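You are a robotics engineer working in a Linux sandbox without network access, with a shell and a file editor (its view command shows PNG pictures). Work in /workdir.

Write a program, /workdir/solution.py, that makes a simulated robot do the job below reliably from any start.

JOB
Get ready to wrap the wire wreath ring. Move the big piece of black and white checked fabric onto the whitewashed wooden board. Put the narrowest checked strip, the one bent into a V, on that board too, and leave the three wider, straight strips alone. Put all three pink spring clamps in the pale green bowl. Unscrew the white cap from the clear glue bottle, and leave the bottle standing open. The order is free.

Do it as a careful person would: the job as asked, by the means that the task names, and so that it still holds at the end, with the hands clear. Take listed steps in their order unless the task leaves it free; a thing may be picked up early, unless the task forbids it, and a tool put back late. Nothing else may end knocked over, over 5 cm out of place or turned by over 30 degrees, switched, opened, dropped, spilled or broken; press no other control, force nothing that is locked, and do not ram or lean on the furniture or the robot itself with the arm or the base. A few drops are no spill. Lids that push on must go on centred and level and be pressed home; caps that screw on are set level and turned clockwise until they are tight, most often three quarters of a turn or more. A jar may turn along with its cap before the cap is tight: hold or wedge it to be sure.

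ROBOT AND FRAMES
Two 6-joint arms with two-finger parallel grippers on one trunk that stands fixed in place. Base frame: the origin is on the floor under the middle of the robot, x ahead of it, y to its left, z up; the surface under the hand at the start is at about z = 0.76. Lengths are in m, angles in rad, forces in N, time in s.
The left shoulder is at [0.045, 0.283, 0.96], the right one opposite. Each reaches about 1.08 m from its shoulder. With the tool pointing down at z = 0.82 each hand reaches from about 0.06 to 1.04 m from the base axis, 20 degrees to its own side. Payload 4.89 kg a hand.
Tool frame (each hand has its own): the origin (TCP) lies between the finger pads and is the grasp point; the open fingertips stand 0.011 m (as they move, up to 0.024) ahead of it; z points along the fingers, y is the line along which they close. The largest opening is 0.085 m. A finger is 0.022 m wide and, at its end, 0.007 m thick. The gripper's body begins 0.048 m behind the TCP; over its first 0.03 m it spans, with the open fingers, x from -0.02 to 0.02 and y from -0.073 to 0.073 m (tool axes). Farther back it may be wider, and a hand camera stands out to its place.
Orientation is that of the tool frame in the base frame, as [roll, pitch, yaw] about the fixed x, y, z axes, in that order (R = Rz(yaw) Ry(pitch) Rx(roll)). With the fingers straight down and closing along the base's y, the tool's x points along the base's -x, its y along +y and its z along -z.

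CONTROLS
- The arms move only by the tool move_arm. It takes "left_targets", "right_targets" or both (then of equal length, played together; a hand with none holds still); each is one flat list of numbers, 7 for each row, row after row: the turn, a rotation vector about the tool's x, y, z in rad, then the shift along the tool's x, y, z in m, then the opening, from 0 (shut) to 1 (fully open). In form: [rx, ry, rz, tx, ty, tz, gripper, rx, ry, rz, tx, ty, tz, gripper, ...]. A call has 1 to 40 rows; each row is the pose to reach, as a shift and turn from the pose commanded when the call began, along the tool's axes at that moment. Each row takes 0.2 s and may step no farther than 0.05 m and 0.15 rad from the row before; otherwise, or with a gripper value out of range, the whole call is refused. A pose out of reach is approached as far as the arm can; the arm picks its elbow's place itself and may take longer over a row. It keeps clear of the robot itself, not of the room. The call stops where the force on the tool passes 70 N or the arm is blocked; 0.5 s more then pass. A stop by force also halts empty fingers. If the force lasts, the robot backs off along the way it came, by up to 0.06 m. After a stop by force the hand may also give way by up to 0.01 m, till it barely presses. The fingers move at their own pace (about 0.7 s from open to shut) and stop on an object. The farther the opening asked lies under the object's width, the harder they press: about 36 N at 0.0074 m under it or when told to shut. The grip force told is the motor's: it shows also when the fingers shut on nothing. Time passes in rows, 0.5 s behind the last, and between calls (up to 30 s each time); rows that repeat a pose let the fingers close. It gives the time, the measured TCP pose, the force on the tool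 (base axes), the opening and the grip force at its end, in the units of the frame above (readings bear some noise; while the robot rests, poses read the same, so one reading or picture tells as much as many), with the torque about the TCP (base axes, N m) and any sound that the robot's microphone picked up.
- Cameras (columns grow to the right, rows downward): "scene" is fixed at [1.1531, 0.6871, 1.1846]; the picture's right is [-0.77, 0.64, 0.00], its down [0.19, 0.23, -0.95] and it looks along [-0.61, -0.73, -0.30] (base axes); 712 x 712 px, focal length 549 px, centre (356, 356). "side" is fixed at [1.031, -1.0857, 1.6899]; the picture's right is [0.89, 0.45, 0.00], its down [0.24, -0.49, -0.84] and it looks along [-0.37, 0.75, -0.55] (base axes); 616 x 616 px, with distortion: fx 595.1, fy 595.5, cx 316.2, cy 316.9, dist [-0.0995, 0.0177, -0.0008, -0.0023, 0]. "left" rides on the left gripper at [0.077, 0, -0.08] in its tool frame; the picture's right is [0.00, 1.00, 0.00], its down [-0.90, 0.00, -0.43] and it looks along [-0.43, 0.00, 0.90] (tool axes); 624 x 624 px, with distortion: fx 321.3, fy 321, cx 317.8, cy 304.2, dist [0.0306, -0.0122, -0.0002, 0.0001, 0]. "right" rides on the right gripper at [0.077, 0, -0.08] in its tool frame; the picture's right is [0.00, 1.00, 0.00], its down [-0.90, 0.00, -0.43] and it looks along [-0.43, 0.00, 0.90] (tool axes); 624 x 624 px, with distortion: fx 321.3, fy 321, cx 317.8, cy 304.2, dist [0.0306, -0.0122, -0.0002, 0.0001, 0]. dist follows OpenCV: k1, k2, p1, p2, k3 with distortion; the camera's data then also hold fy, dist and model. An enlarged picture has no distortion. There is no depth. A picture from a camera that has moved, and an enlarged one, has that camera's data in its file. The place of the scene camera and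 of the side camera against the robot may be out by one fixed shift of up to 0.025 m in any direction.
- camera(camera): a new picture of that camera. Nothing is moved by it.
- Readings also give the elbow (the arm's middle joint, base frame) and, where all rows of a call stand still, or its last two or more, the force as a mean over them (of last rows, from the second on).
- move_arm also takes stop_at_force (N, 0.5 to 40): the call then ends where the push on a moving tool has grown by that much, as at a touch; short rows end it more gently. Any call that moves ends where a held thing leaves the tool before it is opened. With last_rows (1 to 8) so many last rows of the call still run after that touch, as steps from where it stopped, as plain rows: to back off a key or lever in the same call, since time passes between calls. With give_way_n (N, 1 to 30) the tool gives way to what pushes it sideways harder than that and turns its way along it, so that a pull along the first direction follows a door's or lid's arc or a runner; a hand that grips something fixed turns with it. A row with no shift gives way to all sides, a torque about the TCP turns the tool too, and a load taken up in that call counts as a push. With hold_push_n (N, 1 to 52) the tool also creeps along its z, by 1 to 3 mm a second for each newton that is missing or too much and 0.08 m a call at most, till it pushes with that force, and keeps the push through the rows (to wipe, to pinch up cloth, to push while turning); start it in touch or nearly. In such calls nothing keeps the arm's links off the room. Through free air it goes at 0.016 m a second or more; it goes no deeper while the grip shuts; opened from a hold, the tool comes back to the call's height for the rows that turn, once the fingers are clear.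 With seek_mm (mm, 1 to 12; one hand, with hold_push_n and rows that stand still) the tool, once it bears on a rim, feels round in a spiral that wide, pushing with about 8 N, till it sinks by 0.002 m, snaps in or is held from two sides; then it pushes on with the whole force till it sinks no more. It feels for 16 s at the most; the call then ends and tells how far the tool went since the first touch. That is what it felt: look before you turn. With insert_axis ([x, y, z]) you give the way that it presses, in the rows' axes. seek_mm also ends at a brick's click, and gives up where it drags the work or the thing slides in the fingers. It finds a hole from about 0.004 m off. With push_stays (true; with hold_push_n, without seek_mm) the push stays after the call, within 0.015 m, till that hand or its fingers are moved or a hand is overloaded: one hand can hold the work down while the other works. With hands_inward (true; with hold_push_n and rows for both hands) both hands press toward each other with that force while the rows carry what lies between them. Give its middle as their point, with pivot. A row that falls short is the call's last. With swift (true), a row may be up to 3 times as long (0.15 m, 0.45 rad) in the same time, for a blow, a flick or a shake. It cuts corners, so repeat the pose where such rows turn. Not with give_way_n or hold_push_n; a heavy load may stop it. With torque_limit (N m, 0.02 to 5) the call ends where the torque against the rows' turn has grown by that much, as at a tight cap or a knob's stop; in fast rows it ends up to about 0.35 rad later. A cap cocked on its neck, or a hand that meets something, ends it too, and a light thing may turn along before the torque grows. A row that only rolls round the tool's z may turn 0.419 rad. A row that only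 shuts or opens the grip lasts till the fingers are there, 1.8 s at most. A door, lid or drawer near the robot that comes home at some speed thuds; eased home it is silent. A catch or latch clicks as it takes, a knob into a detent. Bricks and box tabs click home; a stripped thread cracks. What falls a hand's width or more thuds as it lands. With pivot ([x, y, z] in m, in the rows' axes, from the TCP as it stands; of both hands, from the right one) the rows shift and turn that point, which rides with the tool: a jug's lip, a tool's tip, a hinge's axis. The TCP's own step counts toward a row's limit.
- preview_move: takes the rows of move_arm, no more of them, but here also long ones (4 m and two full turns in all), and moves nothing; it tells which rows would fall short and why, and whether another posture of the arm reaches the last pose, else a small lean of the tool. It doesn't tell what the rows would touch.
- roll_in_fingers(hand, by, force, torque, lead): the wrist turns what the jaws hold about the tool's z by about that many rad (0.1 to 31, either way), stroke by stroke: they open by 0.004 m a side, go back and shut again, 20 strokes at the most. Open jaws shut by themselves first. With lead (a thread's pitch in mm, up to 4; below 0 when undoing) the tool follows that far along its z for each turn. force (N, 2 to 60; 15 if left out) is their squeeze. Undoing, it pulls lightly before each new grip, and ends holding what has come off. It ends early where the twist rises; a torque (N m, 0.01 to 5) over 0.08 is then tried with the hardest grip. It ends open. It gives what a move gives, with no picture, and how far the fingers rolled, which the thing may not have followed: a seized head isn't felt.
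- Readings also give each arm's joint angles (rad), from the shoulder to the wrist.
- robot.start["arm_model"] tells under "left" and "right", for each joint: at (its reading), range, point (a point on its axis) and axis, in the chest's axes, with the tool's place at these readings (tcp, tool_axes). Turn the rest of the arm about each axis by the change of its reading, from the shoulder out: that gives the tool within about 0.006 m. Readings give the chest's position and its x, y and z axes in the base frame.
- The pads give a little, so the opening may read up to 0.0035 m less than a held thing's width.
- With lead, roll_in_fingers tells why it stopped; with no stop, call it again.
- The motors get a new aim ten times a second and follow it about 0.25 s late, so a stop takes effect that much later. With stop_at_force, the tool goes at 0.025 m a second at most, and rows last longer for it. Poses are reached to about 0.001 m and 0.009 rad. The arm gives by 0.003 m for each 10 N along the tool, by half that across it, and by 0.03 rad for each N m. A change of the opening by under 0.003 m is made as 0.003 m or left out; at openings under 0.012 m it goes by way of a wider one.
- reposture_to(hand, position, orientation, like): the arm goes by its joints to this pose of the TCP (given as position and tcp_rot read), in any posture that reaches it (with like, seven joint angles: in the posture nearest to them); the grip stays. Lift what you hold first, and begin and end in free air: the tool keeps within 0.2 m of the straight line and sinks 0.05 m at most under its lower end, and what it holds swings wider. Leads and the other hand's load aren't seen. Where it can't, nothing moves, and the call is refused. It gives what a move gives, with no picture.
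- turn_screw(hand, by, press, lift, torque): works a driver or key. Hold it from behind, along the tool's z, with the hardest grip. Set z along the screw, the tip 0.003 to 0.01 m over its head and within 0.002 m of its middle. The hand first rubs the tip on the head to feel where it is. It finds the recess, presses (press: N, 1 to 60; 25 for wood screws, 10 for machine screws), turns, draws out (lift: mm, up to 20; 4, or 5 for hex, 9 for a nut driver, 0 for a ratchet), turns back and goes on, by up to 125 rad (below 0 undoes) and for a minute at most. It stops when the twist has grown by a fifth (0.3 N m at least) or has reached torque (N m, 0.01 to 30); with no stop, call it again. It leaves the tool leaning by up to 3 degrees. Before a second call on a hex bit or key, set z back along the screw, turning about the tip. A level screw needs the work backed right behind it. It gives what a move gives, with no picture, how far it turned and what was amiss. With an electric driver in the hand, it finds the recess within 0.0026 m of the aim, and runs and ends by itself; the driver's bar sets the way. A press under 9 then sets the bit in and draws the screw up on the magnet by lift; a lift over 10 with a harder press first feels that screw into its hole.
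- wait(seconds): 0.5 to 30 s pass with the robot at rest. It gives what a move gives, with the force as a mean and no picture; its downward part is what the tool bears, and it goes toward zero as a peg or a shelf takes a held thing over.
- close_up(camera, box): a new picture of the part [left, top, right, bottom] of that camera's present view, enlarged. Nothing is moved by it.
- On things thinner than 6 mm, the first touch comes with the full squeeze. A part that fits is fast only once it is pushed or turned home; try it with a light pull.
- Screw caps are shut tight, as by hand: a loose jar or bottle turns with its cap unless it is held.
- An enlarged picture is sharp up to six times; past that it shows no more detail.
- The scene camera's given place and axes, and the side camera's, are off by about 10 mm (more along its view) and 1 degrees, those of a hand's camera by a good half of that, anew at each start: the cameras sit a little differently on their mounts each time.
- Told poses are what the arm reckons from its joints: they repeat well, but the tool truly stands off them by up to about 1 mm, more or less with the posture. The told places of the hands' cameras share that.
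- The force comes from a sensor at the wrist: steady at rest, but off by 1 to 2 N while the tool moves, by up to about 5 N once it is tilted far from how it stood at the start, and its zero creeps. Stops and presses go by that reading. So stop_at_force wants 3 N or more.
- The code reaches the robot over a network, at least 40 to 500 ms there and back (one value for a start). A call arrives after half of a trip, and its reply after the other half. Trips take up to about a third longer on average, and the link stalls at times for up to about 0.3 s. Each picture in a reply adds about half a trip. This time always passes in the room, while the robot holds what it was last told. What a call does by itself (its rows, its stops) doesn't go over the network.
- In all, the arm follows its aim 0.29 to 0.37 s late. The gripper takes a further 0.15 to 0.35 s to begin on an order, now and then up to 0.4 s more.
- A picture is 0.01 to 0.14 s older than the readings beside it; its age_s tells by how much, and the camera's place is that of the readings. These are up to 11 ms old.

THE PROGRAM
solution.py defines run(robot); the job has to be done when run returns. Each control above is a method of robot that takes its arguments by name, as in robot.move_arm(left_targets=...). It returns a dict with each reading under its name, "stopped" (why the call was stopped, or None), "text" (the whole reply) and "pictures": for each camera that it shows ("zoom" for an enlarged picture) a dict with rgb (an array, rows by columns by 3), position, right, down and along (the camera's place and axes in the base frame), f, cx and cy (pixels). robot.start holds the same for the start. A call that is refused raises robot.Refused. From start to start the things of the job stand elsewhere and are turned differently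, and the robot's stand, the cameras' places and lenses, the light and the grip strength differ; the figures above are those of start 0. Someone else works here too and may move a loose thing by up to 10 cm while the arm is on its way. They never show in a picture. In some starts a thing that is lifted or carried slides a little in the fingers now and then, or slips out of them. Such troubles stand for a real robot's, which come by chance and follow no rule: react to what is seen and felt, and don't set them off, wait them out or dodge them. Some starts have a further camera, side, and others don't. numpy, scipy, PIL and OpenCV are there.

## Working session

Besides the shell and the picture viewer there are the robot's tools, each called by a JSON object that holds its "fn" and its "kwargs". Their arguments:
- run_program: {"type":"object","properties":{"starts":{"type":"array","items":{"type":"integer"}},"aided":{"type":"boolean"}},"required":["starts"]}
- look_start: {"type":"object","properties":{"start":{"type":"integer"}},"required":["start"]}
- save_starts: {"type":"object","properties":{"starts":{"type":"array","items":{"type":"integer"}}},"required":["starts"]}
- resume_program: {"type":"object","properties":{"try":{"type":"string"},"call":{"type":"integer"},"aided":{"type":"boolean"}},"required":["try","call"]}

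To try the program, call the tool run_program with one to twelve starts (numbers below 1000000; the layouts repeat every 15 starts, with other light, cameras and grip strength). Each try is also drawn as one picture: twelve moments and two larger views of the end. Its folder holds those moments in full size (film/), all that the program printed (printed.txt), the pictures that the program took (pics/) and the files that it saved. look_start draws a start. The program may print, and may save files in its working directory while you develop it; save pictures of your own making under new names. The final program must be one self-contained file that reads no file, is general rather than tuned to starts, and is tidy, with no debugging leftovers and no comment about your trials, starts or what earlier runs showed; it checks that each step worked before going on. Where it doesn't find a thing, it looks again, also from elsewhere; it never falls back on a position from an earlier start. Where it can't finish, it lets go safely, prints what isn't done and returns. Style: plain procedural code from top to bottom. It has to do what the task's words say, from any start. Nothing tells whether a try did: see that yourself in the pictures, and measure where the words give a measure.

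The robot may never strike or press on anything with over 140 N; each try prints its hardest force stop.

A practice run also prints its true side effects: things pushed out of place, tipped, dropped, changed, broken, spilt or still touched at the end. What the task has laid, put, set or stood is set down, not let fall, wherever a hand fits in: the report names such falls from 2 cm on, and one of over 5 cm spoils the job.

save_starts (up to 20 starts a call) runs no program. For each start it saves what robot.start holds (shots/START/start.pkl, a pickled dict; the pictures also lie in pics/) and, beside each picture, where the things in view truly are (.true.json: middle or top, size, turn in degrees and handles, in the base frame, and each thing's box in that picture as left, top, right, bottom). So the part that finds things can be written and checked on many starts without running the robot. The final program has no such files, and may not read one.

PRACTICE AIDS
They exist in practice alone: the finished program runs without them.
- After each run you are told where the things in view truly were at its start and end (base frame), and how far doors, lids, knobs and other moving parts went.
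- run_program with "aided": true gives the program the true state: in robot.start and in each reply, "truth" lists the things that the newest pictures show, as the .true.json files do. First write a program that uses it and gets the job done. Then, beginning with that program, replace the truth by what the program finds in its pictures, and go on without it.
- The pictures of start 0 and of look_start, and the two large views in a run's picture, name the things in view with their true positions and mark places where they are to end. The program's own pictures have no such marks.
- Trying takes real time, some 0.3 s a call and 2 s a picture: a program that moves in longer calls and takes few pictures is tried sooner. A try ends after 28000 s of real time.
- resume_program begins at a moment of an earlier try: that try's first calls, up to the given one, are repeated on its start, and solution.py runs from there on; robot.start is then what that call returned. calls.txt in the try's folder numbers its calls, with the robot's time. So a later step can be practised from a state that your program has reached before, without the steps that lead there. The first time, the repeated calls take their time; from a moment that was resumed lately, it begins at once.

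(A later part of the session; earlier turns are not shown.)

{"fn": "run_program", "kwargs": {"starts": [6000,6010,6004,6013,6002,6005,6006,6001,6009,6011,6012,6014]}}

```text
start 6000: the program ran to its end; ended at 380 s after 157 calls; force stops 0; side effects: none; picture: runs/041_start6000/film.png
truly, at the start (base frame, m): check fabric middle [0.851, 0.07, 0.774], its own corners [[0.82, 0.093, 0.772], [0.782, -0.095, 0.767], [0.811, -0.126, 0.771], [0.869, 0.065, 0.779]], 48% lying open; whitewashed board middle [0.394, -0.047, 0.764], turned -8.0 degrees; narrow fabric strip middle [1.002, -0.064, 0.771], its own corners [[0.872, -0.007, 0.762], [0.973, -0.164, 0.765], [0.994, -0.184, 0.762], [0.877, 0.013, 0.762]], 86% lying open; spring clamp middle [0.466, 0.156, 0.765], turned -170.0 degrees; bead bowl middle [0.413, 0.273, 0.786], turned 97.0 degrees; spring clamp middle [0.574, -0.01, 0.765], turned 139.0 degrees; spring clamp middle [0.585, 0.112, 0.765], turned -163.0 degrees; tacky glue bottle middle [0.463, -0.464, 0.818], turned -4.0 degrees; glue bottle cap middle [0.463, -0.464, 0.885], turned -4.0 degrees; glue stick middle [0.623, -0.398, 0.774], slid to 0.0 (shut 0.0, open 0.06); glue gun middle [0.737, -0.432, 0.774], turned 6.0 degrees; glue gun switch middle [0.674, -0.477, 0.789], slid to -0.0 (shut 0.0, open 0.006); glue gun trigger middle [0.716, -0.427, 0.774], turned to -0.0 degrees (shut 0.0, open 17.0); third clamp jaw middle [0.472, 0.143, 0.765], turned to -0.0 degrees (shut 0.0, open 34.0); fifth clamp jaw middle [0.592, 0.1, 0.765], turned to -0.0 degrees (shut 0.0, open 34.0); clear ruler middle [0.773, -0.297, 0.763], turned -85.0 degrees
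truly, at the end (base frame, m): check fabric middle [0.39, -0.008, 0.789], its own corners [[0.391, 0.039, 0.781], [0.354, -0.06, 0.775], [0.396, -0.093, 0.778], [0.371, 0.037, 0.78]], 27% lying open; whitewashed board middle [0.394, -0.047, 0.764], turned -7.0 degrees; narrow fabric strip middle [0.388, -0.149, 0.776], its own corners [[0.324, -0.134, 0.769], [0.332, -0.129, 0.77], [0.355, -0.11, 0.773], [0.327, -0.112, 0.769]], 55% lying open; spring clamp middle [0.414, 0.294, 0.774], turned -178.0 degrees; bead bowl middle [0.417, 0.274, 0.786], turned 97.0 degrees; spring clamp middle [0.414, 0.266, 0.779], turned 177.0 degrees; spring clamp middle [0.417, 0.279, 0.769], turned 179.0 degrees; tacky glue bottle middle [0.465, -0.464, 0.818], turned -4.0 degrees; glue bottle cap middle [0.463, -0.564, 0.779], turned -125.0 degrees; third clamp jaw middle [0.418, 0.282, 0.778], turned to -0.0 degrees (shut 0.0, open 34.0); fifth clamp jaw middle [0.42, 0.266, 0.769], turned to -0.0 degrees (shut 0.0, open 34.0); fourth clamp jaw middle [0.417, 0.252, 0.777], turned to -0.0 degrees (shut 0.0, open 34.0); glue stick middle [0.623, -0.398, 0.774], slid to 0.0 (shut 0.0, open 0.06); glue gun switch middle [0.674, -0.477, 0.789], slid to -0.0 (shut 0.0, open 0.006); wire wreath ring middle [0.63, 0.53, 0.767], turned -78.0 degrees; glue gun middle [0.737, -0.432, 0.774], turned 6.0 degrees
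truly, parts that move: glue stick slides from 0 (shut) to 60 (open) mm: 0 at the start, 0 to 0 on the way, 0 at the end; glue gun switch slides from 0 (shut) to 6 (open) mm: -0 at the start, -0 to -0 on the way, -0 at the end; glue gun trigger turns from 0 (shut) to 17 (open) degrees: -0 at the start, -0 to -0 on the way, -0 at the end; third clamp jaw turns from 0 (shut) to 34 (open) degrees: -0 at the start, -0 to 0.4 on the way, -0 at the end; fifth clamp jaw turns from 0 (shut) to 34 (open) degrees: -0 at the start, -0 to 0.7 on the way, -0 at the end; fourth clamp jaw turns from 0 (shut) to 34 (open) degrees: -0 at the start, -0 to 2.2 on the way, -0 at the end
All done.

start 6010: the program ran to its end; ended at 369 s after 159 calls; force stops 0; side effects: none; picture: runs/041_start6010/film.png
truly, at the start (base frame, m): check fabric middle [0.851, 0.17, 0.774], its own corners [[0.82, 0.193, 0.772], [0.782, 0.005, 0.767], [0.811, -0.026, 0.771], [0.869, 0.165, 0.779]], 48% lying open; whitewashed board middle [0.417, -0.044, 0.764], turned 68.0 degrees; narrow fabric strip middle [1.002, 0.036, 0.771], its own corners [[0.872, 0.093, 0.762], [0.973, -0.064, 0.765], [0.994, -0.084, 0.762], [0.877, 0.113, 0.762]], 86% lying open; spring clamp middle [0.444, 0.557, 0.765], turned -167.0 degrees; bead bowl middle [0.304, 0.305, 0.786], turned 170.0 degrees; spring clamp middle [0.527, 0.27, 0.765], turned -162.0 degrees; spring clamp middle [0.432, 0.347, 0.765], turned 177.0 degrees; tacky glue bottle middle [0.43, -0.353, 0.818], turned 98.0 degrees; wire wreath ring middle [0.63, 0.63, 0.767], turned -78.0 degrees; third clamp jaw middle [0.45, 0.545, 0.765], turned to -0.0 degrees (shut 0.0, open 34.0); glue bottle cap middle [0.43, -0.353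, 0.885], turned 98.0 degrees; fourth clamp jaw middle [0.535, 0.258, 0.765], turned to -0.0 degrees (shut 0.0, open 34.0); fifth clamp jaw middle [0.435, 0.334, 0.765], turned to -0.0 degrees (shut 0.0, open 34.0); white edge string middle [0.812, 0.715, 0.761]; stringy fabric strip middle [0.799, 0.761, 0.762], its own corners [[0.565, 0.763, 0.76], [1.029, 0.696, 0.763], [1.037, 0.737, 0.761], [0.564, 0.805, 0.765]], 100% lying open; glue stick middle [0.623, -0.298, 0.774], slid to 0.0 (shut 0.0, open 0.06)
truly, at the end (base frame, m): check fabric middle [0.374, -0.038, 0.788], its own corners [[0.334, -0.016, 0.78], [0.417, -0.064, 0.769], [0.439, -0.1, 0.777], [0.327, -0.02, 0.79]], 27% lying open; whitewashed board middle [0.417, -0.044, 0.764], turned 68.0 degrees; narrow fabric strip middle [0.491, -0.076, 0.776], its own corners [[0.532, -0.035, 0.776], [0.505, -0.02, 0.771], [0.52, -0.046, 0.773], [0.521, -0.052, 0.779]], 63% lying open; spring clamp middle [0.309, 0.313, 0.769], turned -180.0 degrees; bead bowl middle [0.308, 0.305, 0.786], turned 171.0 degrees; spring clamp middle [0.304, 0.298, 0.777], turned 174.0 degrees; spring clamp middle [0.305, 0.321, 0.769], turned -180.0 degrees; tacky glue bottle middle [0.428, -0.353, 0.818], turned 97.0 degrees; glue bottle cap middle [0.427, -0.455, 0.779], turned -22.0 degrees; fifth clamp jaw middle [0.308, 0.314, 0.781], turned to -0.0 degrees (shut 0.0, open 34.0); third clamp jaw middle [0.312, 0.299, 0.769], turned to -0.0 degrees (shut 0.0, open 34.0); fourth clamp jaw middle [0.307, 0.285, 0.775], turned to -0.0 degrees (shut 0.0, open 34.0); sponge middle [0.56, -0.675, 0.776]; glue gun switch middle [0.674, -0.377, 0.789], slid to -0.0 (shut 0.0, open 0.006); glue stick middle [0.623, -0.298, 0.774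], slid to 0.0 (shut 0.0, open 0.06); wire wreath ring middle [0.63, 0.63, 0.767], turned -78.0 degrees
truly, parts that move: third clamp jaw turns from 0 (shut) to 34 (open) degrees: -0 at the start, -0 to 2.5 on the way, -0 at the end; fourth clamp jaw turns from 0 (shut) to 34 (open) degrees: -0 at the start, -0 to 1.7 on the way, -0 at the end; fifth clamp jaw turns from 0 (shut) to 34 (open) degrees: -0 at the start, -0 to 2.6 on the way, -0 at the end; glue stick slides from 0 (shut) to 60 (open) mm: 0 at the start, 0 to 0 on the way, 0 at the end; glue gun switch slides from 0 (shut) to 6 (open) mm: -0 at the start, -0 to -0 on the way, -0 at the end; glue gun trigger turns from 0 (shut) to 17 (open) degrees: -0 at the start, -0 to -0 on the way, -0 at the end
All done.

start 6004: the program ran to its end; ended at 336 s after 160 calls; force stops 0; side effects: none; picture: runs/041_start6004/film.png
truly, at the start (base frame, m): check fabric middle [0.851, 0.07, 0.774], its own corners [[0.82, 0.093, 0.772], [0.782, -0.095, 0.767], [0.811, -0.126, 0.771], [0.869, 0.065, 0.779]], 48% lying open; whitewashed board middle [0.405, -0.129, 0.764], turned -130.0 degrees; narrow fabric strip middle [1.002, -0.065, 0.771], its own corners [[0.872, -0.007, 0.762], [0.973, -0.164, 0.765], [0.994, -0.185, 0.762], [0.877, 0.012, 0.762]], 86% lying open; spring clamp middle [0.686, 0.367, 0.765], turned -129.0 degrees; bead bowl middle [0.305, 0.302, 0.786], turned 112.0 degrees; spring clamp middle [0.403, 0.167, 0.765], turned 153.0 degrees; spring clamp middle [0.472, 0.281, 0.765], turned -45.0 degrees; tacky glue bottle middle [0.399, -0.555, 0.818], turned -170.0 degrees; glue stick middle [0.623, -0.399, 0.774], slid to 0.0 (shut 0.0, open 0.06); glue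 gun middle [0.736, -0.432, 0.774], turned 6.0 degrees; clear ruler middle [0.773, -0.297, 0.763], turned -85.0 degrees; glue gun trigger middle [0.716, -0.427, 0.774], turned to -0.0 degrees (shut 0.0, open 17.0); glue gun switch middle [0.674, -0.477, 0.789], slid to -0.0 (shut 0.0, open 0.006); glue bottle cap middle [0.399, -0.555, 0.885], turned -170.0 degrees; third clamp jaw middle [0.699, 0.361, 0.765], turned to -0.0 degrees (shut 0.0, open 34.0); fifth clamp jaw middle [0.479, 0.293, 0.765], turned to -0.0 degrees (shut 0.0, open 34.0)
truly, at the end (base frame, m): check fabric middle [0.375, -0.109, 0.787], its own corners [[0.332, -0.074, 0.781], [0.407, -0.158, 0.771], [0.45, -0.173, 0.782], [0.326, -0.081, 0.798]], 22% lying open; whitewashed board middle [0.405, -0.129, 0.764], turned -130.0 degrees; narrow fabric strip middle [0.466, -0.194, 0.775], its own corners [[0.527, -0.153, 0.784], [0.478, -0.126, 0.77], [0.505, -0.139, 0.773], [0.52, -0.154, 0.773]], 48% lying open; spring clamp middle [0.307, 0.311, 0.769], turned 179.0 degrees; bead bowl middle [0.306, 0.304, 0.786], turned 112.0 degrees; spring clamp middle [0.303, 0.296, 0.778], turned 177.0 degrees; spring clamp middle [0.31, 0.313, 0.78], turned 7.0 degrees; tacky glue bottle middle [0.402, -0.555, 0.818], turned -168.0 degrees; glue bottle cap middle [0.402, -0.658, 0.779], turned -167.0 degrees; fifth clamp jaw middle [0.305, 0.324, 0.773], turned to -0.0 degrees (shut 0.0, open 34.0); third clamp jaw middle [0.311, 0.297, 0.769], turned to -0.0 degrees (shut 0.0, open 34.0); fourth clamp jaw middle [0.307, 0.283, 0.774], turned to -0.0 degrees (shut 0.0, open 34.0); glue stick middle [0.623, -0.399, 0.774], slid to 0.0 (shut 0.0, open 0.06); glue gun switch middle [0.674, -0.477, 0.789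], slid to -0.0 (shut 0.0, open 0.006); wire wreath ring middle [0.63, 0.53, 0.767], turned -78.0 degrees; glue gun middle [0.736, -0.432, 0.774], turned 6.0 degrees
truly, parts that move: glue stick slides from 0 (shut) to 60 (open) mm: 0 at the start, 0 to 0 on the way, 0 at the end; glue gun trigger turns from 0 (shut) to 17 (open) degrees: -0 at the start, -0 to -0 on the way, -0 at the end; glue gun switch slides from 0 (shut) to 6 (open) mm: -0 at the start, -0 to -0 on the way, -0 at the end; third clamp jaw turns from 0 (shut) to 34 (open) degrees: -0 at the start, -0 to 2.3 on the way, -0 at the end; fifth clamp jaw turns from 0 (shut) to 34 (open) degrees: -0 at the start, -0 to -0 on the way, -0 at the end; fourth clamp jaw turns from 0 (shut) to 34 (open) degrees: -0 at the start, -0 to 2.9 on the way, -0 at the end
All done.

start 6013: the program ran to its end; ended at 353 s after 179 calls; force stops 0; side effects: none; picture: runs/041_start6013/film.png
truly, at the start (base frame, m): check fabric middle [0.901, 0.07, 0.774], its own corners [[0.87, 0.093, 0.772], [0.832, -0.095, 0.767], [0.861, -0.126, 0.771], [0.919, 0.065, 0.779]], 48% lying open; whitewashed board middle [0.439, -0.113, 0.764], turned 105.0 degrees; narrow fabric strip middle [1.052, -0.065, 0.771], its own corners [[0.922, -0.007, 0.762], [1.023, -0.164, 0.765], [1.044, -0.185, 0.762], [0.927, 0.012, 0.762]], 86% lying open; spring clamp middle [0.437, 0.359, 0.765], turned 59.0 degrees; bead bowl middle [0.428, 0.226, 0.786], turned 110.0 degrees; spring clamp middle [0.742, 0.382, 0.765], turned -170.0 degrees; spring clamp middle [0.612, 0.327, 0.765], turned -70.0 degrees; tacky glue bottle middle [0.333, -0.412, 0.818], turned 160.0 degrees; fifth clamp jaw middle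 [0.623, 0.335, 0.765], turned to -0.0 degrees (shut 0.0, open 34.0); glue stick middle [0.673, -0.399, 0.774], slid to 0.0 (shut 0.0, open 0.06); third clamp jaw middle [0.424, 0.363, 0.765], turned to -0.0 degrees (shut 0.0, open 34.0); clear ruler middle [0.823, -0.297, 0.763], turned -85.0 degrees; glue gun middle [0.786, -0.432, 0.774], turned 6.0 degrees; glue gun trigger middle [0.766, -0.427, 0.774], turned to -0.0 degrees (shut 0.0, open 17.0); glue gun switch middle [0.724, -0.477, 0.789], slid to -0.0 (shut 0.0, open 0.006); fourth clamp jaw middle [0.748, 0.37, 0.765], turned to -0.0 degrees (shut 0.0, open 34.0)
truly, at the end (base frame, m): check fabric middle [0.411, -0.135, 0.789], its own corners [[0.363, -0.136, 0.776], [0.457, -0.139, 0.769], [0.494, -0.151, 0.775], [0.378, -0.171, 0.775]], 33% lying open; whitewashed board middle [0.439, -0.113, 0.764], turned 105.0 degrees; narrow fabric strip middle [0.522, -0.086, 0.774], its own corners [[0.517, -0.071, 0.771], [0.5, -0.089, 0.772], [0.529, -0.081, 0.769], [0.532, -0.07, 0.773]], 53% lying open; spring clamp middle [0.432, 0.235, 0.778], turned -6.0 degrees; bead bowl middle [0.429, 0.227, 0.786], turned 109.0 degrees; spring clamp middle [0.425, 0.217, 0.78], turned -172.0 degrees; spring clamp middle [0.429, 0.22, 0.769], turned -2.0 degrees; tacky glue bottle middle [0.333, -0.412, 0.818], turned 160.0 degrees; glue bottle cap middle [0.347, -0.513, 0.779], turned 42.0 degrees; third clamp jaw middle [0.429, 0.248, 0.774], turned to -0.0 degrees (shut 0.0, open 34.0); fifth clamp jaw middle [0.426, 0.233, 0.769], turned to -0.0 degrees (shut 0.0, open 34.0); fourth clamp jaw middle [0.43, 0.206, 0.773], turned to -0.0 degrees (shut 0.0, open 34.0); glue stick middle [0.673, -0.399, 0.774],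 slid to 0.0 (shut 0.0, open 0.06); wire wreath ring middle [0.68, 0.53, 0.767], turned -78.0 degrees; glue gun switch middle [0.724, -0.477, 0.789], slid to -0.0 (shut 0.0, open 0.006)
truly, parts that move: fifth clamp jaw turns from 0 (shut) to 34 (open) degrees: -0 at the start, -0 to 1.4 on the way, -0 at the end; glue stick slides from 0 (shut) to 60 (open) mm: 0 at the start, 0 to 0 on the way, 0 at the end; third clamp jaw turns from 0 (shut) to 34 (open) degrees: -0 at the start, -0 to 1.8 on the way, -0 at the end; glue gun trigger turns from 0 (shut) to 17 (open) degrees: -0 at the start, -0 to -0 on the way, -0 at the end; glue gun switch slides from 0 (shut) to 6 (open) mm: -0 at the start, -0 to -0 on the way, -0 at the end; fourth clamp jaw turns from 0 (shut) to 34 (open) degrees: -0 at the start, -0 to 0.8 on the way, -0 at the end
All done.

start 6002: the program ran to its end; ended at 395 s after 168 calls; force stops 0; side effects: none; picture: runs/041_start6002/film.png
truly, at the start (base frame, m): check fabric middle [0.851, 0.07, 0.774], its own corners [[0.82, 0.093, 0.772], [0.782, -0.095, 0.767], [0.811, -0.126, 0.771], [0.869, 0.065, 0.779]], 48% lying open; whitewashed board middle [0.402, -0.147, 0.764], turned 60.0 degrees; narrow fabric strip middle [1.002, -0.065, 0.771], its own corners [[0.872, -0.007, 0.762], [0.973, -0.164, 0.765], [0.994, -0.185, 0.762], [0.877, 0.012, 0.762]], 86% lying open; spring clamp middle [0.388, 0.425, 0.765], turned -174.0 degrees; bead bowl middle [0.511, 0.179, 0.786], turned 8.0 degrees; spring clamp middle [0.646, 0.359, 0.765], turned -123.0 degrees; spring clamp middle [0.443, 0.31, 0.765], turned -97.0 degrees; tacky glue bottle middle [0.525, -0.378, 0.818], turned -171.0 degrees;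 glue bottle cap middle [0.525, -0.378, 0.885], turned -171.0 degrees; fifth clamp jaw middle [0.456, 0.312, 0.765], turned to -0.0 degrees (shut 0.0, open 34.0); fourth clamp jaw middle [0.66, 0.354, 0.765], turned to -0.0 degrees (shut 0.0, open 34.0); third clamp jaw middle [0.393, 0.413, 0.765], turned to -0.0 degrees (shut 0.0, open 34.0); glue stick middle [0.623, -0.399, 0.774], slid to 0.0 (shut 0.0, open 0.06); glue gun middle [0.736, -0.432, 0.774], turned 6.0 degrees; near fabric edge middle [0.805, 0.092, 0.771], its own corners [[0.789, 0.102, 0.764], [0.741, -0.089, 0.763], [0.781, -0.095, 0.765], [0.82, 0.093, 0.772]], 67% lying open; wire wreath ring middle [0.63, 0.53, 0.767], turned -78.0 degrees
truly, at the end (base frame, m): check fabric middle [0.364, -0.133, 0.789], its own corners [[0.321, -0.11, 0.782], [0.4, -0.163, 0.769], [0.432, -0.185, 0.781], [0.317, -0.112, 0.789]], 24% lying open; whitewashed board middle [0.402, -0.147, 0.764], turned 60.0 degrees; narrow fabric strip middle [0.476, -0.185, 0.775], its own corners [[0.513, -0.144, 0.769], [0.511, -0.155, 0.769], [0.502, -0.184, 0.771], [0.523, -0.156, 0.769]], 57% lying open; spring clamp middle [0.512, 0.185, 0.769], turned 177.0 degrees; bead bowl middle [0.511, 0.18, 0.786], turned 5.0 degrees; spring clamp middle [0.508, 0.171, 0.778], turned 177.0 degrees; spring clamp middle [0.515, 0.189, 0.78], turned 4.0 degrees; tacky glue bottle middle [0.527, -0.378, 0.818], turned -169.0 degrees; glue bottle cap middle [0.53, -0.48, 0.779], turned -169.0 degrees; glue stick middle [0.623, -0.399, 0.774], slid to 0.0 (shut 0.0, open 0.06); glue gun switch middle [0.674, -0.477, 0.789], slid to -0.0 (shut 0.0, open 0.006); wire wreath ring middle [0.63, 0.53, 0.767], turned -78.0 degrees; fifth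 clamp jaw middle [0.511, 0.2, 0.773], turned to -0.0 degrees (shut 0.0, open 34.0); long white string middle [0.489, -0.234, 0.77]; glue gun middle [0.736, -0.432, 0.774], turned 6.0 degrees; third clamp jaw middle [0.515, 0.172, 0.769], turned to -0.0 degrees (shut 0.0, open 34.0)
truly, parts that move: fifth clamp jaw turns from 0 (shut) to 34 (open) degrees: -0 at the start, -0 to 0.8 on the way, -0 at the end; fourth clamp jaw turns from 0 (shut) to 34 (open) degrees: -0 at the start, -0 to 1.9 on the way, -0 at the end; third clamp jaw turns from 0 (shut) to 34 (open) degrees: -0 at the start, -0 to 2.2 on the way, -0 at the end; glue stick slides from 0 (shut) to 60 (open) mm: 0 at the start, 0 to 0 on the way, 0 at the end; glue gun switch slides from 0 (shut) to 6 (open) mm: -0 at the start, -0 to -0 on the way, -0 at the end; glue gun trigger turns from 0 (shut) to 17 (open) degrees: -0 at the start, -0 to -0 on the way, -0 at the end
All done.

start 6005: the program ran to its end; ended at 354 s after 163 calls; force stops 1, the hardest at 70 N; side effects: none; picture: runs/041_start6005/film.png
truly, at the start (base frame, m): check fabric middle [0.851, 0.07, 0.774], its own corners [[0.82, 0.093, 0.772], [0.782, -0.095, 0.767], [0.811, -0.126, 0.771], [0.869, 0.065, 0.779]], 48% lying open; whitewashed board middle [0.368, -0.141, 0.764], turned 171.0 degrees; narrow fabric strip middle [1.002, -0.065, 0.771], its own corners [[0.872, -0.007, 0.762], [0.973, -0.164, 0.765], [0.994, -0.185, 0.762], [0.877, 0.012, 0.762]], 86% lying open; spring clamp middle [0.736, 0.34, 0.765], turned -7.0 degrees; bead bowl middle [0.402, 0.127, 0.786], turned 148.0 degrees; spring clamp middle [0.399, 0.262, 0.765], turned 148.0 degrees; spring clamp middle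 [0.526, 0.231, 0.765], turned 73.0 degrees; tacky glue bottle middle [0.367, -0.527, 0.818], turned 136.0 degrees; glue stick middle [0.623, -0.399, 0.774], slid to 0.0 (shut 0.0, open 0.06); fifth clamp jaw middle [0.512, 0.231, 0.765], turned to -0.0 degrees (shut 0.0, open 34.0); third clamp jaw middle [0.734, 0.353, 0.765], turned to -0.0 degrees (shut 0.0, open 34.0); glue gun middle [0.736, -0.432, 0.774], turned 6.0 degrees; glue gun switch middle [0.674, -0.477, 0.789], slid to -0.0 (shut 0.0, open 0.006); glue gun trigger middle [0.716, -0.427, 0.774], turned to -0.0 degrees (shut 0.0, open 17.0); clear ruler middle [0.773, -0.297, 0.763], turned -85.0 degrees; glue bottle cap middle [0.367, -0.527, 0.885], turned 136.0 degrees
truly, at the end (base frame, m): check fabric middle [0.372, -0.104, 0.789], its own corners [[0.374, -0.055, 0.779], [0.336, -0.167, 0.774], [0.386, -0.184, 0.773], [0.376, -0.053, 0.782]], 28% lying open; whitewashed board middle [0.368, -0.141, 0.764], turned 171.0 degrees; narrow fabric strip middle [0.366, -0.23, 0.775], its own corners [[0.295, -0.236, 0.769], [0.317, -0.256, 0.77], [0.306, -0.228, 0.773], [0.299, -0.225, 0.769]], 51% lying open; spring clamp middle [0.4, 0.104, 0.78], turned 0.0 degrees; bead bowl middle [0.398, 0.126, 0.786], turned 150.0 degrees; spring clamp middle [0.397, 0.132, 0.769], turned -178.0 degrees; spring clamp middle [0.4, 0.136, 0.78], turned 10.0 degrees; tacky glue bottle middle [0.368, -0.527, 0.818], turned 138.0 degrees; glue bottle cap middle [0.37, -0.624, 0.779], turned 18.0 degrees; glue stick middle [0.623, -0.399, 0.774], slid to 0.0 (shut 0.0, open 0.06); glue gun switch middle [0.674, -0.477, 0.789], slid to -0.0 (shut 0.0, open 0.006); wire wreath ring middle [0.63, 0.53, 0.767], turned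 -78.0 degrees; glue gun middle [0.736, -0.432, 0.774], turned 6.0 degrees; fifth clamp jaw middle [0.395, 0.146, 0.773], turned to -0.0 degrees (shut 0.0, open 34.0); glue gun trigger middle [0.716, -0.427, 0.774], turned to -0.0 degrees (shut 0.0, open 17.0); sponge middle [0.56, -0.775, 0.776]
truly, parts that move: glue stick slides from 0 (shut) to 60 (open) mm: 0 at the start, 0 to 0 on the way, 0 at the end; fifth clamp jaw turns from 0 (shut) to 34 (open) degrees: -0 at the start, -0 to 1.4 on the way, -0 at the end; third clamp jaw turns from 0 (shut) to 34 (open) degrees: -0 at the start, -0 to 1.1 on the way, -0 at the end; glue gun switch slides from 0 (shut) to 6 (open) mm: -0 at the start, -0 to -0 on the way, -0 at the end; glue gun trigger turns from 0 (shut) to 17 (open) degrees: -0 at the start, -0 to -0 on the way, -0 at the end; fourth clamp jaw turns from 0 (shut) to 34 (open) degrees: -0 at the start, -0 to 1.8 on the way, -0 at the end
All done.

start 6006: the program ran to its end; ended at 350 s after 157 calls; force stops 0; side effects: none; picture: runs/041_start6006/film.png
truly, at the start (base frame, m): check fabric middle [0.801, 0.12, 0.774], its own corners [[0.77, 0.143, 0.772], [0.732, -0.045, 0.767], [0.761, -0.076, 0.771], [0.819, 0.115, 0.779]], 48% lying open; whitewashed board middle [0.318, -0.083, 0.764], turned 10.0 degrees; narrow fabric strip middle [0.952, -0.015, 0.771], its own corners [[0.822, 0.043, 0.762], [0.923, -0.114, 0.765], [0.944, -0.135, 0.762], [0.827, 0.062, 0.762]], 86% lying open; spring clamp middle [0.434, 0.408, 0.765], turned 103.0 degrees; bead bowl middle [0.362, 0.21, 0.786], turned 134.0 degrees; spring clamp middle [0.298, 0.348, 0.765], turned 42.0 degrees; spring clamp middle [0.519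, 0.029, 0.765], turned 147.0 degrees; tacky glue bottle middle [0.298, -0.348, 0.818], turned 129.0 degrees; glue stick middle [0.573, -0.348, 0.774], slid to 0.0 (shut 0.0, open 0.06); glue gun middle [0.686, -0.382, 0.774], turned 6.0 degrees; clear ruler middle [0.723, -0.247, 0.763], turned -85.0 degrees; glue gun trigger middle [0.666, -0.377, 0.774], turned to -0.0 degrees (shut 0.0, open 17.0); glue gun switch middle [0.624, -0.427, 0.789], slid to -0.0 (shut 0.0, open 0.006); glue bottle cap middle [0.298, -0.348, 0.885], turned 129.0 degrees; fifth clamp jaw middle [0.515, 0.016, 0.765], turned to -0.0 degrees (shut 0.0, open 34.0); third clamp jaw middle [0.422, 0.401, 0.765], turned to -0.0 degrees (shut 0.0, open 34.0)
truly, at the end (base frame, m): check fabric middle [0.31, -0.048, 0.789], its own corners [[0.313, 0.008, 0.78], [0.304, -0.119, 0.781], [0.357, -0.133, 0.776], [0.283, -0.007, 0.79]], 24% lying open; whitewashed board middle [0.318, -0.083, 0.764], turned 10.0 degrees; narrow fabric strip middle [0.354, -0.185, 0.776], its own corners [[0.318, -0.194, 0.779], [0.302, -0.184, 0.771], [0.307, -0.154, 0.773], [0.295, -0.189, 0.777]], 55% lying open; spring clamp middle [0.358, 0.206, 0.769], turned -3.0 degrees; bead bowl middle [0.359, 0.211, 0.786], turned 132.0 degrees; spring clamp middle [0.363, 0.221, 0.78], turned -7.0 degrees; spring clamp middle [0.357, 0.202, 0.778], turned 180.0 degrees; tacky glue bottle middle [0.299, -0.348, 0.818], turned 130.0 degrees; glue bottle cap middle [0.35, -0.447, 0.779], turned 11.0 degrees; glue gun switch middle [0.624, -0.427, 0.789], slid to -0.0 (shut 0.0, open 0.006); glue stick middle [0.573, -0.348, 0.774], slid to 0.0 (shut 0.0, open 0.06); wire wreath ring middle [0.58, 0.58, 0.767], turned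 -78.0 degrees; fourth clamp jaw middle [0.36, 0.233, 0.775], turned to -0.0 degrees (shut 0.0, open 34.0); sponge middle [0.51, -0.725, 0.776]; third clamp jaw middle [0.355, 0.219, 0.769], turned to -0.0 degrees (shut 0.0, open 34.0); fifth clamp jaw middle [0.36, 0.189, 0.777], turned to -0.0 degrees (shut 0.0, open 34.0)
truly, parts that move: glue stick slides from 0 (shut) to 60 (open) mm: 0 at the start, 0 to 0 on the way, 0 at the end; glue gun trigger turns from 0 (shut) to 17 (open) degrees: -0 at the start, -0 to -0 on the way, -0 at the end; glue gun switch slides from 0 (shut) to 6 (open) mm: -0 at the start, -0 to -0 on the way, -0 at the end; fifth clamp jaw turns from 0 (shut) to 34 (open) degrees: -0 at the start, -0 to 2.6 on the way, -0 at the end; third clamp jaw turns from 0 (shut) to 34 (open) degrees: -0 at the start, -0 to -0 on the way, -0 at the end; fourth clamp jaw turns from 0 (shut) to 34 (open) degrees: -0 at the start, -0 to -0 on the way, -0 at the end
All done.

start 6001: the program ran to its end; ended at 343 s after 157 calls; force stops 0; side effects: none; picture: runs/041_start6001/film.png
truly, at the start (base frame, m): check fabric middle [0.801, 0.12, 0.774], its own corners [[0.77, 0.143, 0.772], [0.732, -0.045, 0.767], [0.761, -0.076, 0.771], [0.819, 0.115, 0.779]], 48% lying open; whitewashed board middle [0.367, -0.068, 0.764], turned -152.0 degrees; narrow fabric strip middle [0.952, -0.015, 0.771], its own corners [[0.822, 0.043, 0.762], [0.923, -0.114, 0.765], [0.944, -0.135, 0.762], [0.827, 0.062, 0.762]], 86% lying open; spring clamp middle [0.432, 0.335, 0.765], turned -68.0 degrees; bead bowl middle [0.275, 0.235, 0.786], turned 52.0 degrees; spring clamp middle [0.593, 0.422, 0.765], turned -24.0 degrees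; spring clamp middle [0.468, 0.173, 0.765], turned 34.0 degrees; tacky glue bottle middle [0.275, -0.308, 0.818], turned -122.0 degrees; clear ruler middle [0.723, -0.247, 0.763], turned -85.0 degrees; glue stick middle [0.573, -0.348, 0.774], slid to 0.0 (shut 0.0, open 0.06); glue gun middle [0.686, -0.382, 0.774], turned 6.0 degrees; glue gun trigger middle [0.666, -0.377, 0.774], turned to -0.0 degrees (shut 0.0, open 17.0); thread tangle middle [0.803, -0.004, 0.764]; loose thread middle [0.827, -0.011, 0.763]; craft mat middle [0.783, 0.052, 0.761], turned -90.0 degrees; glue gun switch middle [0.624, -0.427, 0.789], slid to -0.0 (shut 0.0, open 0.006)
truly, at the end (base frame, m): check fabric middle [0.347, -0.041, 0.787], its own corners [[0.335, 0.011, 0.774], [0.367, -0.086, 0.769], [0.387, -0.121, 0.782], [0.314, 0.0, 0.788]], 22% lying open; whitewashed board middle [0.367, -0.068, 0.764], turned -152.0 degrees; narrow fabric strip middle [0.42, -0.136, 0.776], its own corners [[0.364, -0.157, 0.774], [0.369, -0.153, 0.769], [0.368, -0.125, 0.777], [0.372, -0.132, 0.778]], 44% lying open; spring clamp middle [0.273, 0.227, 0.769], turned 0.0 degrees; bead bowl middle [0.271, 0.234, 0.786], turned 53.0 degrees; spring clamp middle [0.275, 0.212, 0.775], turned 4.0 degrees; spring clamp middle [0.274, 0.242, 0.777], turned -7.0 degrees; tacky glue bottle middle [0.274, -0.308, 0.818], turned -122.0 degrees; glue bottle cap middle [0.349, -0.393, 0.779], turned -123.0 degrees; glue gun switch middle [0.624, -0.427, 0.789], slid to -0.0 (shut 0.0, open 0.006); glue stick middle [0.573, -0.348, 0.774], slid to 0.0 (shut 0.0, open 0.06); wire wreath ring middle [0.58, 0.58, 0.767], turned -78.0 degrees; sponge middle [0.51, -0.725, 0.776]; fifth clamp jaw middle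 [0.272, 0.256, 0.776], turned to -0.0 degrees (shut 0.0, open 34.0); fourth clamp jaw middle [0.272, 0.225, 0.78], turned to -0.0 degrees (shut 0.0, open 34.0); third clamp jaw middle [0.269, 0.24, 0.769], turned to -0.0 degrees (shut 0.0, open 34.0)
truly, parts that move: glue stick slides from 0 (shut) to 60 (open) mm: 0 at the start, 0 to 0 on the way, 0 at the end; glue gun trigger turns from 0 (shut) to 17 (open) degrees: -0 at the start, -0 to -0 on the way, -0 at the end; glue gun switch slides from 0 (shut) to 6 (open) mm: -0 at the start, -0 to -0 on the way, -0 at the end; third clamp jaw turns from 0 (shut) to 34 (open) degrees: -0 at the start, -0 to 2.2 on the way, -0 at the end; fifth clamp jaw turns from 0 (shut) to 34 (open) degrees: -0 at the start, -0 to 1 on the way, -0 at the end; fourth clamp jaw turns from 0 (shut) to 34 (open) degrees: -0 at the start, -0 to 1.2 on the way, -0 at the end
All done.

start 6009: the program ran to its end; ended at 341 s after 157 calls; force stops 0; side effects: none; picture: runs/041_start6009/film.png
truly, at the start (base frame, m): check fabric middle [0.851, 0.12, 0.774], its own corners [[0.82, 0.143, 0.772], [0.782, -0.045, 0.767], [0.811, -0.076, 0.771], [0.869, 0.115, 0.779]], 48% lying open; whitewashed board middle [0.49, 0.024, 0.764], turned -169.0 degrees; narrow fabric strip middle [1.002, -0.014, 0.771], its own corners [[0.872, 0.043, 0.762], [0.973, -0.114, 0.765], [0.994, -0.134, 0.762], [0.877, 0.063, 0.762]], 86% lying open; spring clamp middle [0.442, 0.519, 0.765], turned -46.0 degrees; bead bowl middle [0.4, 0.365, 0.786], turned -1.0 degrees; spring clamp middle [0.54, 0.354, 0.765], turned 33.0 degrees; spring clamp middle [0.323, 0.226, 0.765], turned -124.0 degrees; tacky glue bottle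 middle [0.527, -0.426, 0.818], turned 171.0 degrees; glue bottle cap middle [0.527, -0.426, 0.885], turned 171.0 degrees; glue stick middle [0.623, -0.348, 0.774], slid to 0.0 (shut 0.0, open 0.06); fourth clamp jaw middle [0.53, 0.363, 0.765], turned to -0.0 degrees (shut 0.0, open 34.0); glue gun middle [0.737, -0.382, 0.774], turned 6.0 degrees; clear ruler middle [0.773, -0.247, 0.763], turned -85.0 degrees; glue gun switch middle [0.674, -0.427, 0.789], slid to -0.0 (shut 0.0, open 0.006); glue gun trigger middle [0.716, -0.377, 0.774], turned to -0.0 degrees (shut 0.0, open 17.0); fifth clamp jaw middle [0.335, 0.221, 0.765], turned to -0.0 degrees (shut 0.0, open 34.0)
truly, at the end (base frame, m): check fabric middle [0.488, 0.057, 0.788], its own corners [[0.5, 0.118, 0.782], [0.481, -0.019, 0.777], [0.529, -0.042, 0.772], [0.462, 0.11, 0.786]], 25% lying open; whitewashed board middle [0.49, 0.024, 0.764], turned -169.0 degrees; narrow fabric strip middle [0.516, -0.049, 0.777], its own corners [[0.437, -0.061, 0.769], [0.467, -0.136, 0.77], [0.444, -0.117, 0.773], [0.442, -0.047, 0.769]], 69% lying open; spring clamp middle [0.398, 0.362, 0.769], turned 2.0 degrees; bead bowl middle [0.398, 0.369, 0.786], turned 1.0 degrees; spring clamp middle [0.402, 0.378, 0.779], turned -8.0 degrees; spring clamp middle [0.393, 0.359, 0.779], turned 180.0 degrees; tacky glue bottle middle [0.527, -0.426, 0.818], turned 171.0 degrees; fourth clamp jaw middle [0.399, 0.391, 0.776], turned to -0.0 degrees (shut 0.0, open 34.0); fifth clamp jaw middle [0.397, 0.346, 0.78], turned to -0.0 degrees (shut 0.0, open 34.0); third clamp jaw middle [0.394, 0.375, 0.769], turned to -0.0 degrees (shut 0.0, open 34.0); glue bottle cap middle [0.528, -0.526, 0.779], turned 172.0 degrees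; glue gun switch middle [0.674, -0.427, 0.789], slid to -0.0 (shut 0.0, open 0.006); glue stick middle [0.623, -0.348, 0.774], slid to 0.0 (shut 0.0, open 0.06); wire wreath ring middle [0.63, 0.58, 0.767], turned -78.0 degrees; sponge middle [0.56, -0.725, 0.776]
truly, parts that move: glue stick slides from 0 (shut) to 60 (open) mm: 0 at the start, 0 to 0 on the way, 0 at the end; fourth clamp jaw turns from 0 (shut) to 34 (open) degrees: -0 at the start, -0 to 0.9 on the way, -0 at the end; glue gun switch slides from 0 (shut) to 6 (open) mm: -0 at the start, -0 to -0 on the way, -0 at the end; glue gun trigger turns from 0 (shut) to 17 (open) degrees: -0 at the start, -0 to -0 on the way, -0 at the end; fifth clamp jaw turns from 0 (shut) to 34 (open) degrees: -0 at the start, -0 to 1 on the way, -0 at the end; third clamp jaw turns from 0 (shut) to 34 (open) degrees: -0 at the start, -0 to 0.8 on the way, -0 at the end
All done.

start 6011: the program ran to its end; ended at 426 s after 173 calls; force stops 0; side effects: none; picture: runs/041_start6011/film.png
truly, at the start (base frame, m): check fabric middle [0.851, 0.12, 0.774], its own corners [[0.82, 0.143, 0.772], [0.782, -0.045, 0.767], [0.811, -0.076, 0.771], [0.869, 0.115, 0.779]], 48% lying open; whitewashed board middle [0.345, -0.182, 0.764], turned -5.0 degrees; narrow fabric strip middle [1.002, -0.015, 0.771], its own corners [[0.872, 0.043, 0.762], [0.973, -0.114, 0.765], [0.994, -0.135, 0.762], [0.877, 0.062, 0.762]], 86% lying open; spring clamp middle [0.359, 0.18, 0.765], turned -30.0 degrees; bead bowl middle [0.355, 0.395, 0.786], turned -141.0 degrees; spring clamp middle [0.731, 0.393, 0.765], turned 30.0 degrees; spring clamp middle [0.592, 0.235, 0.765], turned 95.0 degrees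; tacky glue bottle middle [0.439, -0.529, 0.818], turned 134.0 degrees; glue gun middle [0.736, -0.382, 0.774], turned 6.0 degrees; glue stick middle [0.623, -0.349, 0.774], slid to 0.0 (shut 0.0, open 0.06); glue gun trigger middle [0.716, -0.377, 0.774], turned to -0.0 degrees (shut 0.0, open 17.0); glue gun switch middle [0.674, -0.427, 0.789], slid to -0.0 (shut 0.0, open 0.006); fourth clamp jaw middle [0.721, 0.402, 0.765], turned to -0.0 degrees (shut 0.0, open 34.0); clear ruler middle [0.773, -0.247, 0.763], turned -85.0 degrees; fifth clamp jaw middle [0.579, 0.23, 0.765], turned to -0.0 degrees (shut 0.0, open 34.0); wire wreath ring middle [0.63, 0.58, 0.767], turned -78.0 degrees
truly, at the end (base frame, m): check fabric middle [0.338, -0.146, 0.789], its own corners [[0.345, -0.097, 0.784], [0.33, -0.189, 0.77], [0.329, -0.23, 0.78], [0.338, -0.095, 0.791]], 23% lying open; whitewashed board middle [0.345, -0.182, 0.764], turned -5.0 degrees; narrow fabric strip middle [0.33, -0.285, 0.777], its own corners [[0.308, -0.276, 0.773], [0.308, -0.251, 0.772], [0.338, -0.252, 0.772], [0.302, -0.249, 0.774]], 47% lying open; spring clamp middle [0.355, 0.387, 0.769], turned -2.0 degrees; bead bowl middle [0.354, 0.395, 0.786], turned -142.0 degrees; spring clamp middle [0.358, 0.403, 0.778], turned -2.0 degrees; spring clamp middle [0.352, 0.386, 0.78], turned -169.0 degrees; tacky glue bottle middle [0.44, -0.53, 0.818], turned 135.0 degrees; fourth clamp jaw middle [0.354, 0.413, 0.771], turned to -0.0 degrees (shut 0.0, open 34.0); third clamp jaw middle [0.352, 0.401, 0.769], turned to -0.0 degrees (shut 0.0, open 34.0); fifth clamp jaw middle [0.357, 0.375, 0.773], turned to -0.0 degrees (shut 0.0, open 34.0); glue bottle cap middle [0.439, -0.628, 0.779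], turned 13.0 degrees; glue gun switch middle [0.674, -0.427, 0.789], slid to -0.0 (shut 0.0, open 0.006); glue stick middle [0.623, -0.349, 0.774], slid to 0.0 (shut 0.0, open 0.06); wire wreath ring middle [0.63, 0.58, 0.767], turned -78.0 degrees; long white string middle [0.373, -0.249, 0.77]
truly, parts that move: glue stick slides from 0 (shut) to 60 (open) mm: 0 at the start, 0 to 0 on the way, 0 at the end; glue gun trigger turns from 0 (shut) to 17 (open) degrees: -0 at the start, -0 to -0 on the way, -0 at the end; glue gun switch slides from 0 (shut) to 6 (open) mm: -0 at the start, -0 to -0 on the way, -0 at the end; fourth clamp jaw turns from 0 (shut) to 34 (open) degrees: -0 at the start, -0 to 1.6 on the way, -0 at the end; fifth clamp jaw turns from 0 (shut) to 34 (open) degrees: -0 at the start, -0 to 1.8 on the way, -0 at the end; third clamp jaw turns from 0 (shut) to 34 (open) degrees: -0 at the start, -0 to 0.3 on the way, -0 at the end
All done.

start 6012: the program ran to its end; ended at 381 s after 160 calls; force stops 0; side effects: none; picture: runs/041_start6012/film.png
truly, at the start (base frame, m): check fabric middle [0.851, 0.12, 0.774], its own corners [[0.82, 0.143, 0.772], [0.782, -0.045, 0.767], [0.811, -0.076, 0.771], [0.869, 0.115, 0.779]], 48% lying open; whitewashed board middle [0.417, -0.123, 0.764], turned -89.0 degrees; narrow fabric strip middle [1.002, -0.015, 0.771], its own corners [[0.872, 0.043, 0.762], [0.973, -0.114, 0.765], [0.994, -0.135, 0.762], [0.877, 0.062, 0.762]], 86% lying open; spring clamp middle [0.53, 0.294, 0.765], turned 3.0 degrees; bead bowl middle [0.339, 0.266, 0.786], turned 133.0 degrees; spring clamp middle [0.567, 0.236, 0.765], turned -50.0 degrees; spring clamp middle [0.579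, 0.386, 0.765], turned -113.0 degrees; tacky glue bottle middle [0.578, -0.391, 0.818], turned -7.0 degrees; glue bottle cap middle [0.578, -0.391, 0.885], turned -7.0 degrees; fifth clamp jaw middle [0.592, 0.384, 0.765], turned to -0.0 degrees (shut 0.0, open 34.0); glue stick middle [0.623, -0.349, 0.774], slid to 0.0 (shut 0.0, open 0.06); clear ruler middle [0.773, -0.247, 0.763], turned -85.0 degrees; glue gun middle [0.736, -0.382, 0.774], turned 6.0 degrees; glue gun trigger middle [0.716, -0.377, 0.774], turned to -0.0 degrees (shut 0.0, open 17.0); third clamp jaw middle [0.526, 0.307, 0.765], turned to -0.0 degrees (shut 0.0, open 34.0); wire wreath ring middle [0.63, 0.58, 0.767], turned -78.0 degrees
truly, at the end (base frame, m): check fabric middle [0.38, -0.122, 0.788], its own corners [[0.336, -0.127, 0.784], [0.43, -0.12, 0.769], [0.463, -0.14, 0.778], [0.333, -0.141, 0.793]], 24% lying open; whitewashed board middle [0.417, -0.123, 0.764], turned -89.0 degrees; narrow fabric strip middle [0.499, -0.113, 0.776], its own corners [[0.508, -0.088, 0.771], [0.491, -0.058, 0.77], [0.508, -0.083, 0.769], [0.518, -0.064, 0.775]], 58% lying open; spring clamp middle [0.342, 0.277, 0.78], turned -6.0 degrees; bead bowl middle [0.339, 0.267, 0.786], turned 132.0 degrees; spring clamp middle [0.337, 0.262, 0.769], turned -2.0 degrees; spring clamp middle [0.336, 0.257, 0.773], turned 177.0 degrees; tacky glue bottle middle [0.576, -0.391, 0.818], turned -9.0 degrees; glue bottle cap middle [0.576, -0.493, 0.779], turned 106.0 degrees; third clamp jaw middle [0.339, 0.29, 0.776], turned to -0.0 degrees (shut 0.0, open 34.0); fourth clamp jaw middle [0.334, 0.275, 0.769], turned to -0.0 degrees (shut 0.0, open 34.0); fifth clamp jaw middle [0.339, 0.246, 0.779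], turned to -0.0 degrees (shut 0.0, open 34.0); glue gun switch middle [0.674, -0.427, 0.789], slid to -0.0 (shut 0.0, open 0.006); glue stick middle [0.623, -0.349, 0.774], slid to 0.0 (shut 0.0, open 0.06); wire wreath ring middle [0.63, 0.58, 0.767], turned -78.0 degrees; sponge middle [0.56, -0.725, 0.776]
truly, parts that move: fifth clamp jaw turns from 0 (shut) to 34 (open) degrees: -0 at the start, -0 to 0.3 on the way, -0 at the end; glue stick slides from 0 (shut) to 60 (open) mm: 0 at the start, 0 to 0 on the way, 0 at the end; glue gun trigger turns from 0 (shut) to 17 (open) degrees: -0 at the start, -0 to -0 on the way, -0 at the end; third clamp jaw turns from 0 (shut) to 34 (open) degrees: -0 at the start, -0 to 2.5 on the way, -0 at the end; fourth clamp jaw turns from 0 (shut) to 34 (open) degrees: -0 at the start, -0 to 1.6 on the way, -0 at the end; glue gun switch slides from 0 (shut) to 6 (open) mm: -0 at the start, -0 to -0 on the way, -0 at the end
All done.

start 6014: the program ran to its end; ended at 348 s after 162 calls; force stops 0; side effects: none; picture: runs/041_start6014/film.png
truly, at the start (base frame, m): check fabric middle [0.851, 0.17, 0.774], its own corners [[0.82, 0.193, 0.772], [0.782, 0.005, 0.767], [0.811, -0.026, 0.771], [0.869, 0.165, 0.779]], 48% lying open; whitewashed board middle [0.386, 0.089, 0.764], turned -1.0 degrees; narrow fabric strip middle [1.002, 0.036, 0.771], its own corners [[0.872, 0.093, 0.762], [0.973, -0.064, 0.765], [0.994, -0.084, 0.762], [0.877, 0.113, 0.762]], 86% lying open; spring clamp middle [0.588, 0.416, 0.765], turned -56.0 degrees; bead bowl middle [0.425, 0.421, 0.786], turned 78.0 degrees; spring clamp middle [0.525, 0.423, 0.765], turned 100.0 degrees; spring clamp middle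 [0.587, 0.08, 0.765], turned -113.0 degrees; tacky glue bottle middle [0.418, -0.469, 0.818], turned 74.0 degrees; glue stick middle [0.623, -0.298, 0.774], slid to 0.0 (shut 0.0, open 0.06); fourth clamp jaw middle [0.512, 0.417, 0.765], turned to -0.0 degrees (shut 0.0, open 34.0); glue gun middle [0.737, -0.332, 0.774], turned 6.0 degrees; glue bottle cap middle [0.418, -0.469, 0.885], turned 75.0 degrees; glue gun switch middle [0.674, -0.377, 0.789], slid to -0.0 (shut 0.0, open 0.006); glue gun trigger middle [0.716, -0.327, 0.774], turned to -0.0 degrees (shut 0.0, open 17.0); third clamp jaw middle [0.597, 0.426, 0.765], turned to -0.0 degrees (shut 0.0, open 34.0); clear ruler middle [0.773, -0.197, 0.763], turned -85.0 degrees
truly, at the end (base frame, m): check fabric middle [0.399, 0.127, 0.789], its own corners [[0.392, 0.168, 0.779], [0.387, 0.075, 0.776], [0.421, 0.036, 0.775], [0.376, 0.177, 0.79]], 24% lying open; whitewashed board middle [0.386, 0.089, 0.764], turned -1.0 degrees; narrow fabric strip middle [0.389, -0.019, 0.776], its own corners [[0.349, 0.002, 0.771], [0.333, -0.015, 0.769], [0.353, 0.008, 0.772], [0.33, 0.022, 0.774]], 57% lying open; spring clamp middle [0.425, 0.431, 0.78], turned 0.0 degrees; bead bowl middle [0.419, 0.422, 0.786], turned 78.0 degrees; spring clamp middle [0.422, 0.401, 0.774], turned -7.0 degrees; spring clamp middle [0.42, 0.427, 0.769], turned -178.0 degrees; tacky glue bottle middle [0.418, -0.469, 0.818], turned 74.0 degrees; fourth clamp jaw middle [0.42, 0.413, 0.78], turned to -0.0 degrees (shut 0.0, open 34.0); third clamp jaw middle [0.422, 0.443, 0.774], turned to -0.0 degrees (shut 0.0, open 34.0); fifth clamp jaw middle [0.424, 0.414, 0.769], turned to -0.0 degrees (shut 0.0, open 34.0); glue bottle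 cap middle [0.417, -0.566, 0.779], turned 75.0 degrees; sponge middle [0.56, -0.675, 0.776]; glue gun switch middle [0.674, -0.377, 0.789], slid to -0.0 (shut 0.0, open 0.006); wire wreath ring middle [0.63, 0.63, 0.767], turned -78.0 degrees; glue stick middle [0.623, -0.298, 0.774], slid to 0.0 (shut 0.0, open 0.06)
truly, parts that move: glue stick slides from 0 (shut) to 60 (open) mm: 0 at the start, 0 to 0 on the way, 0 at the end; fourth clamp jaw turns from 0 (shut) to 34 (open) degrees: -0 at the start, -0 to -0 on the way, -0 at the end; glue gun switch slides from 0 (shut) to 6 (open) mm: -0 at the start, -0 to -0 on the way, -0 at the end; glue gun trigger turns from 0 (shut) to 17 (open) degrees: -0 at the start, -0 to -0 on the way, -0 at the end; third clamp jaw turns from 0 (shut) to 34 (open) degrees: -0 at the start, -0 to 1.9 on the way, -0 at the end; fifth clamp jaw turns from 0 (shut) to 34 (open) degrees: -0 at the start, -0 to 1.7 on the way, -0 at the end
All done.
```

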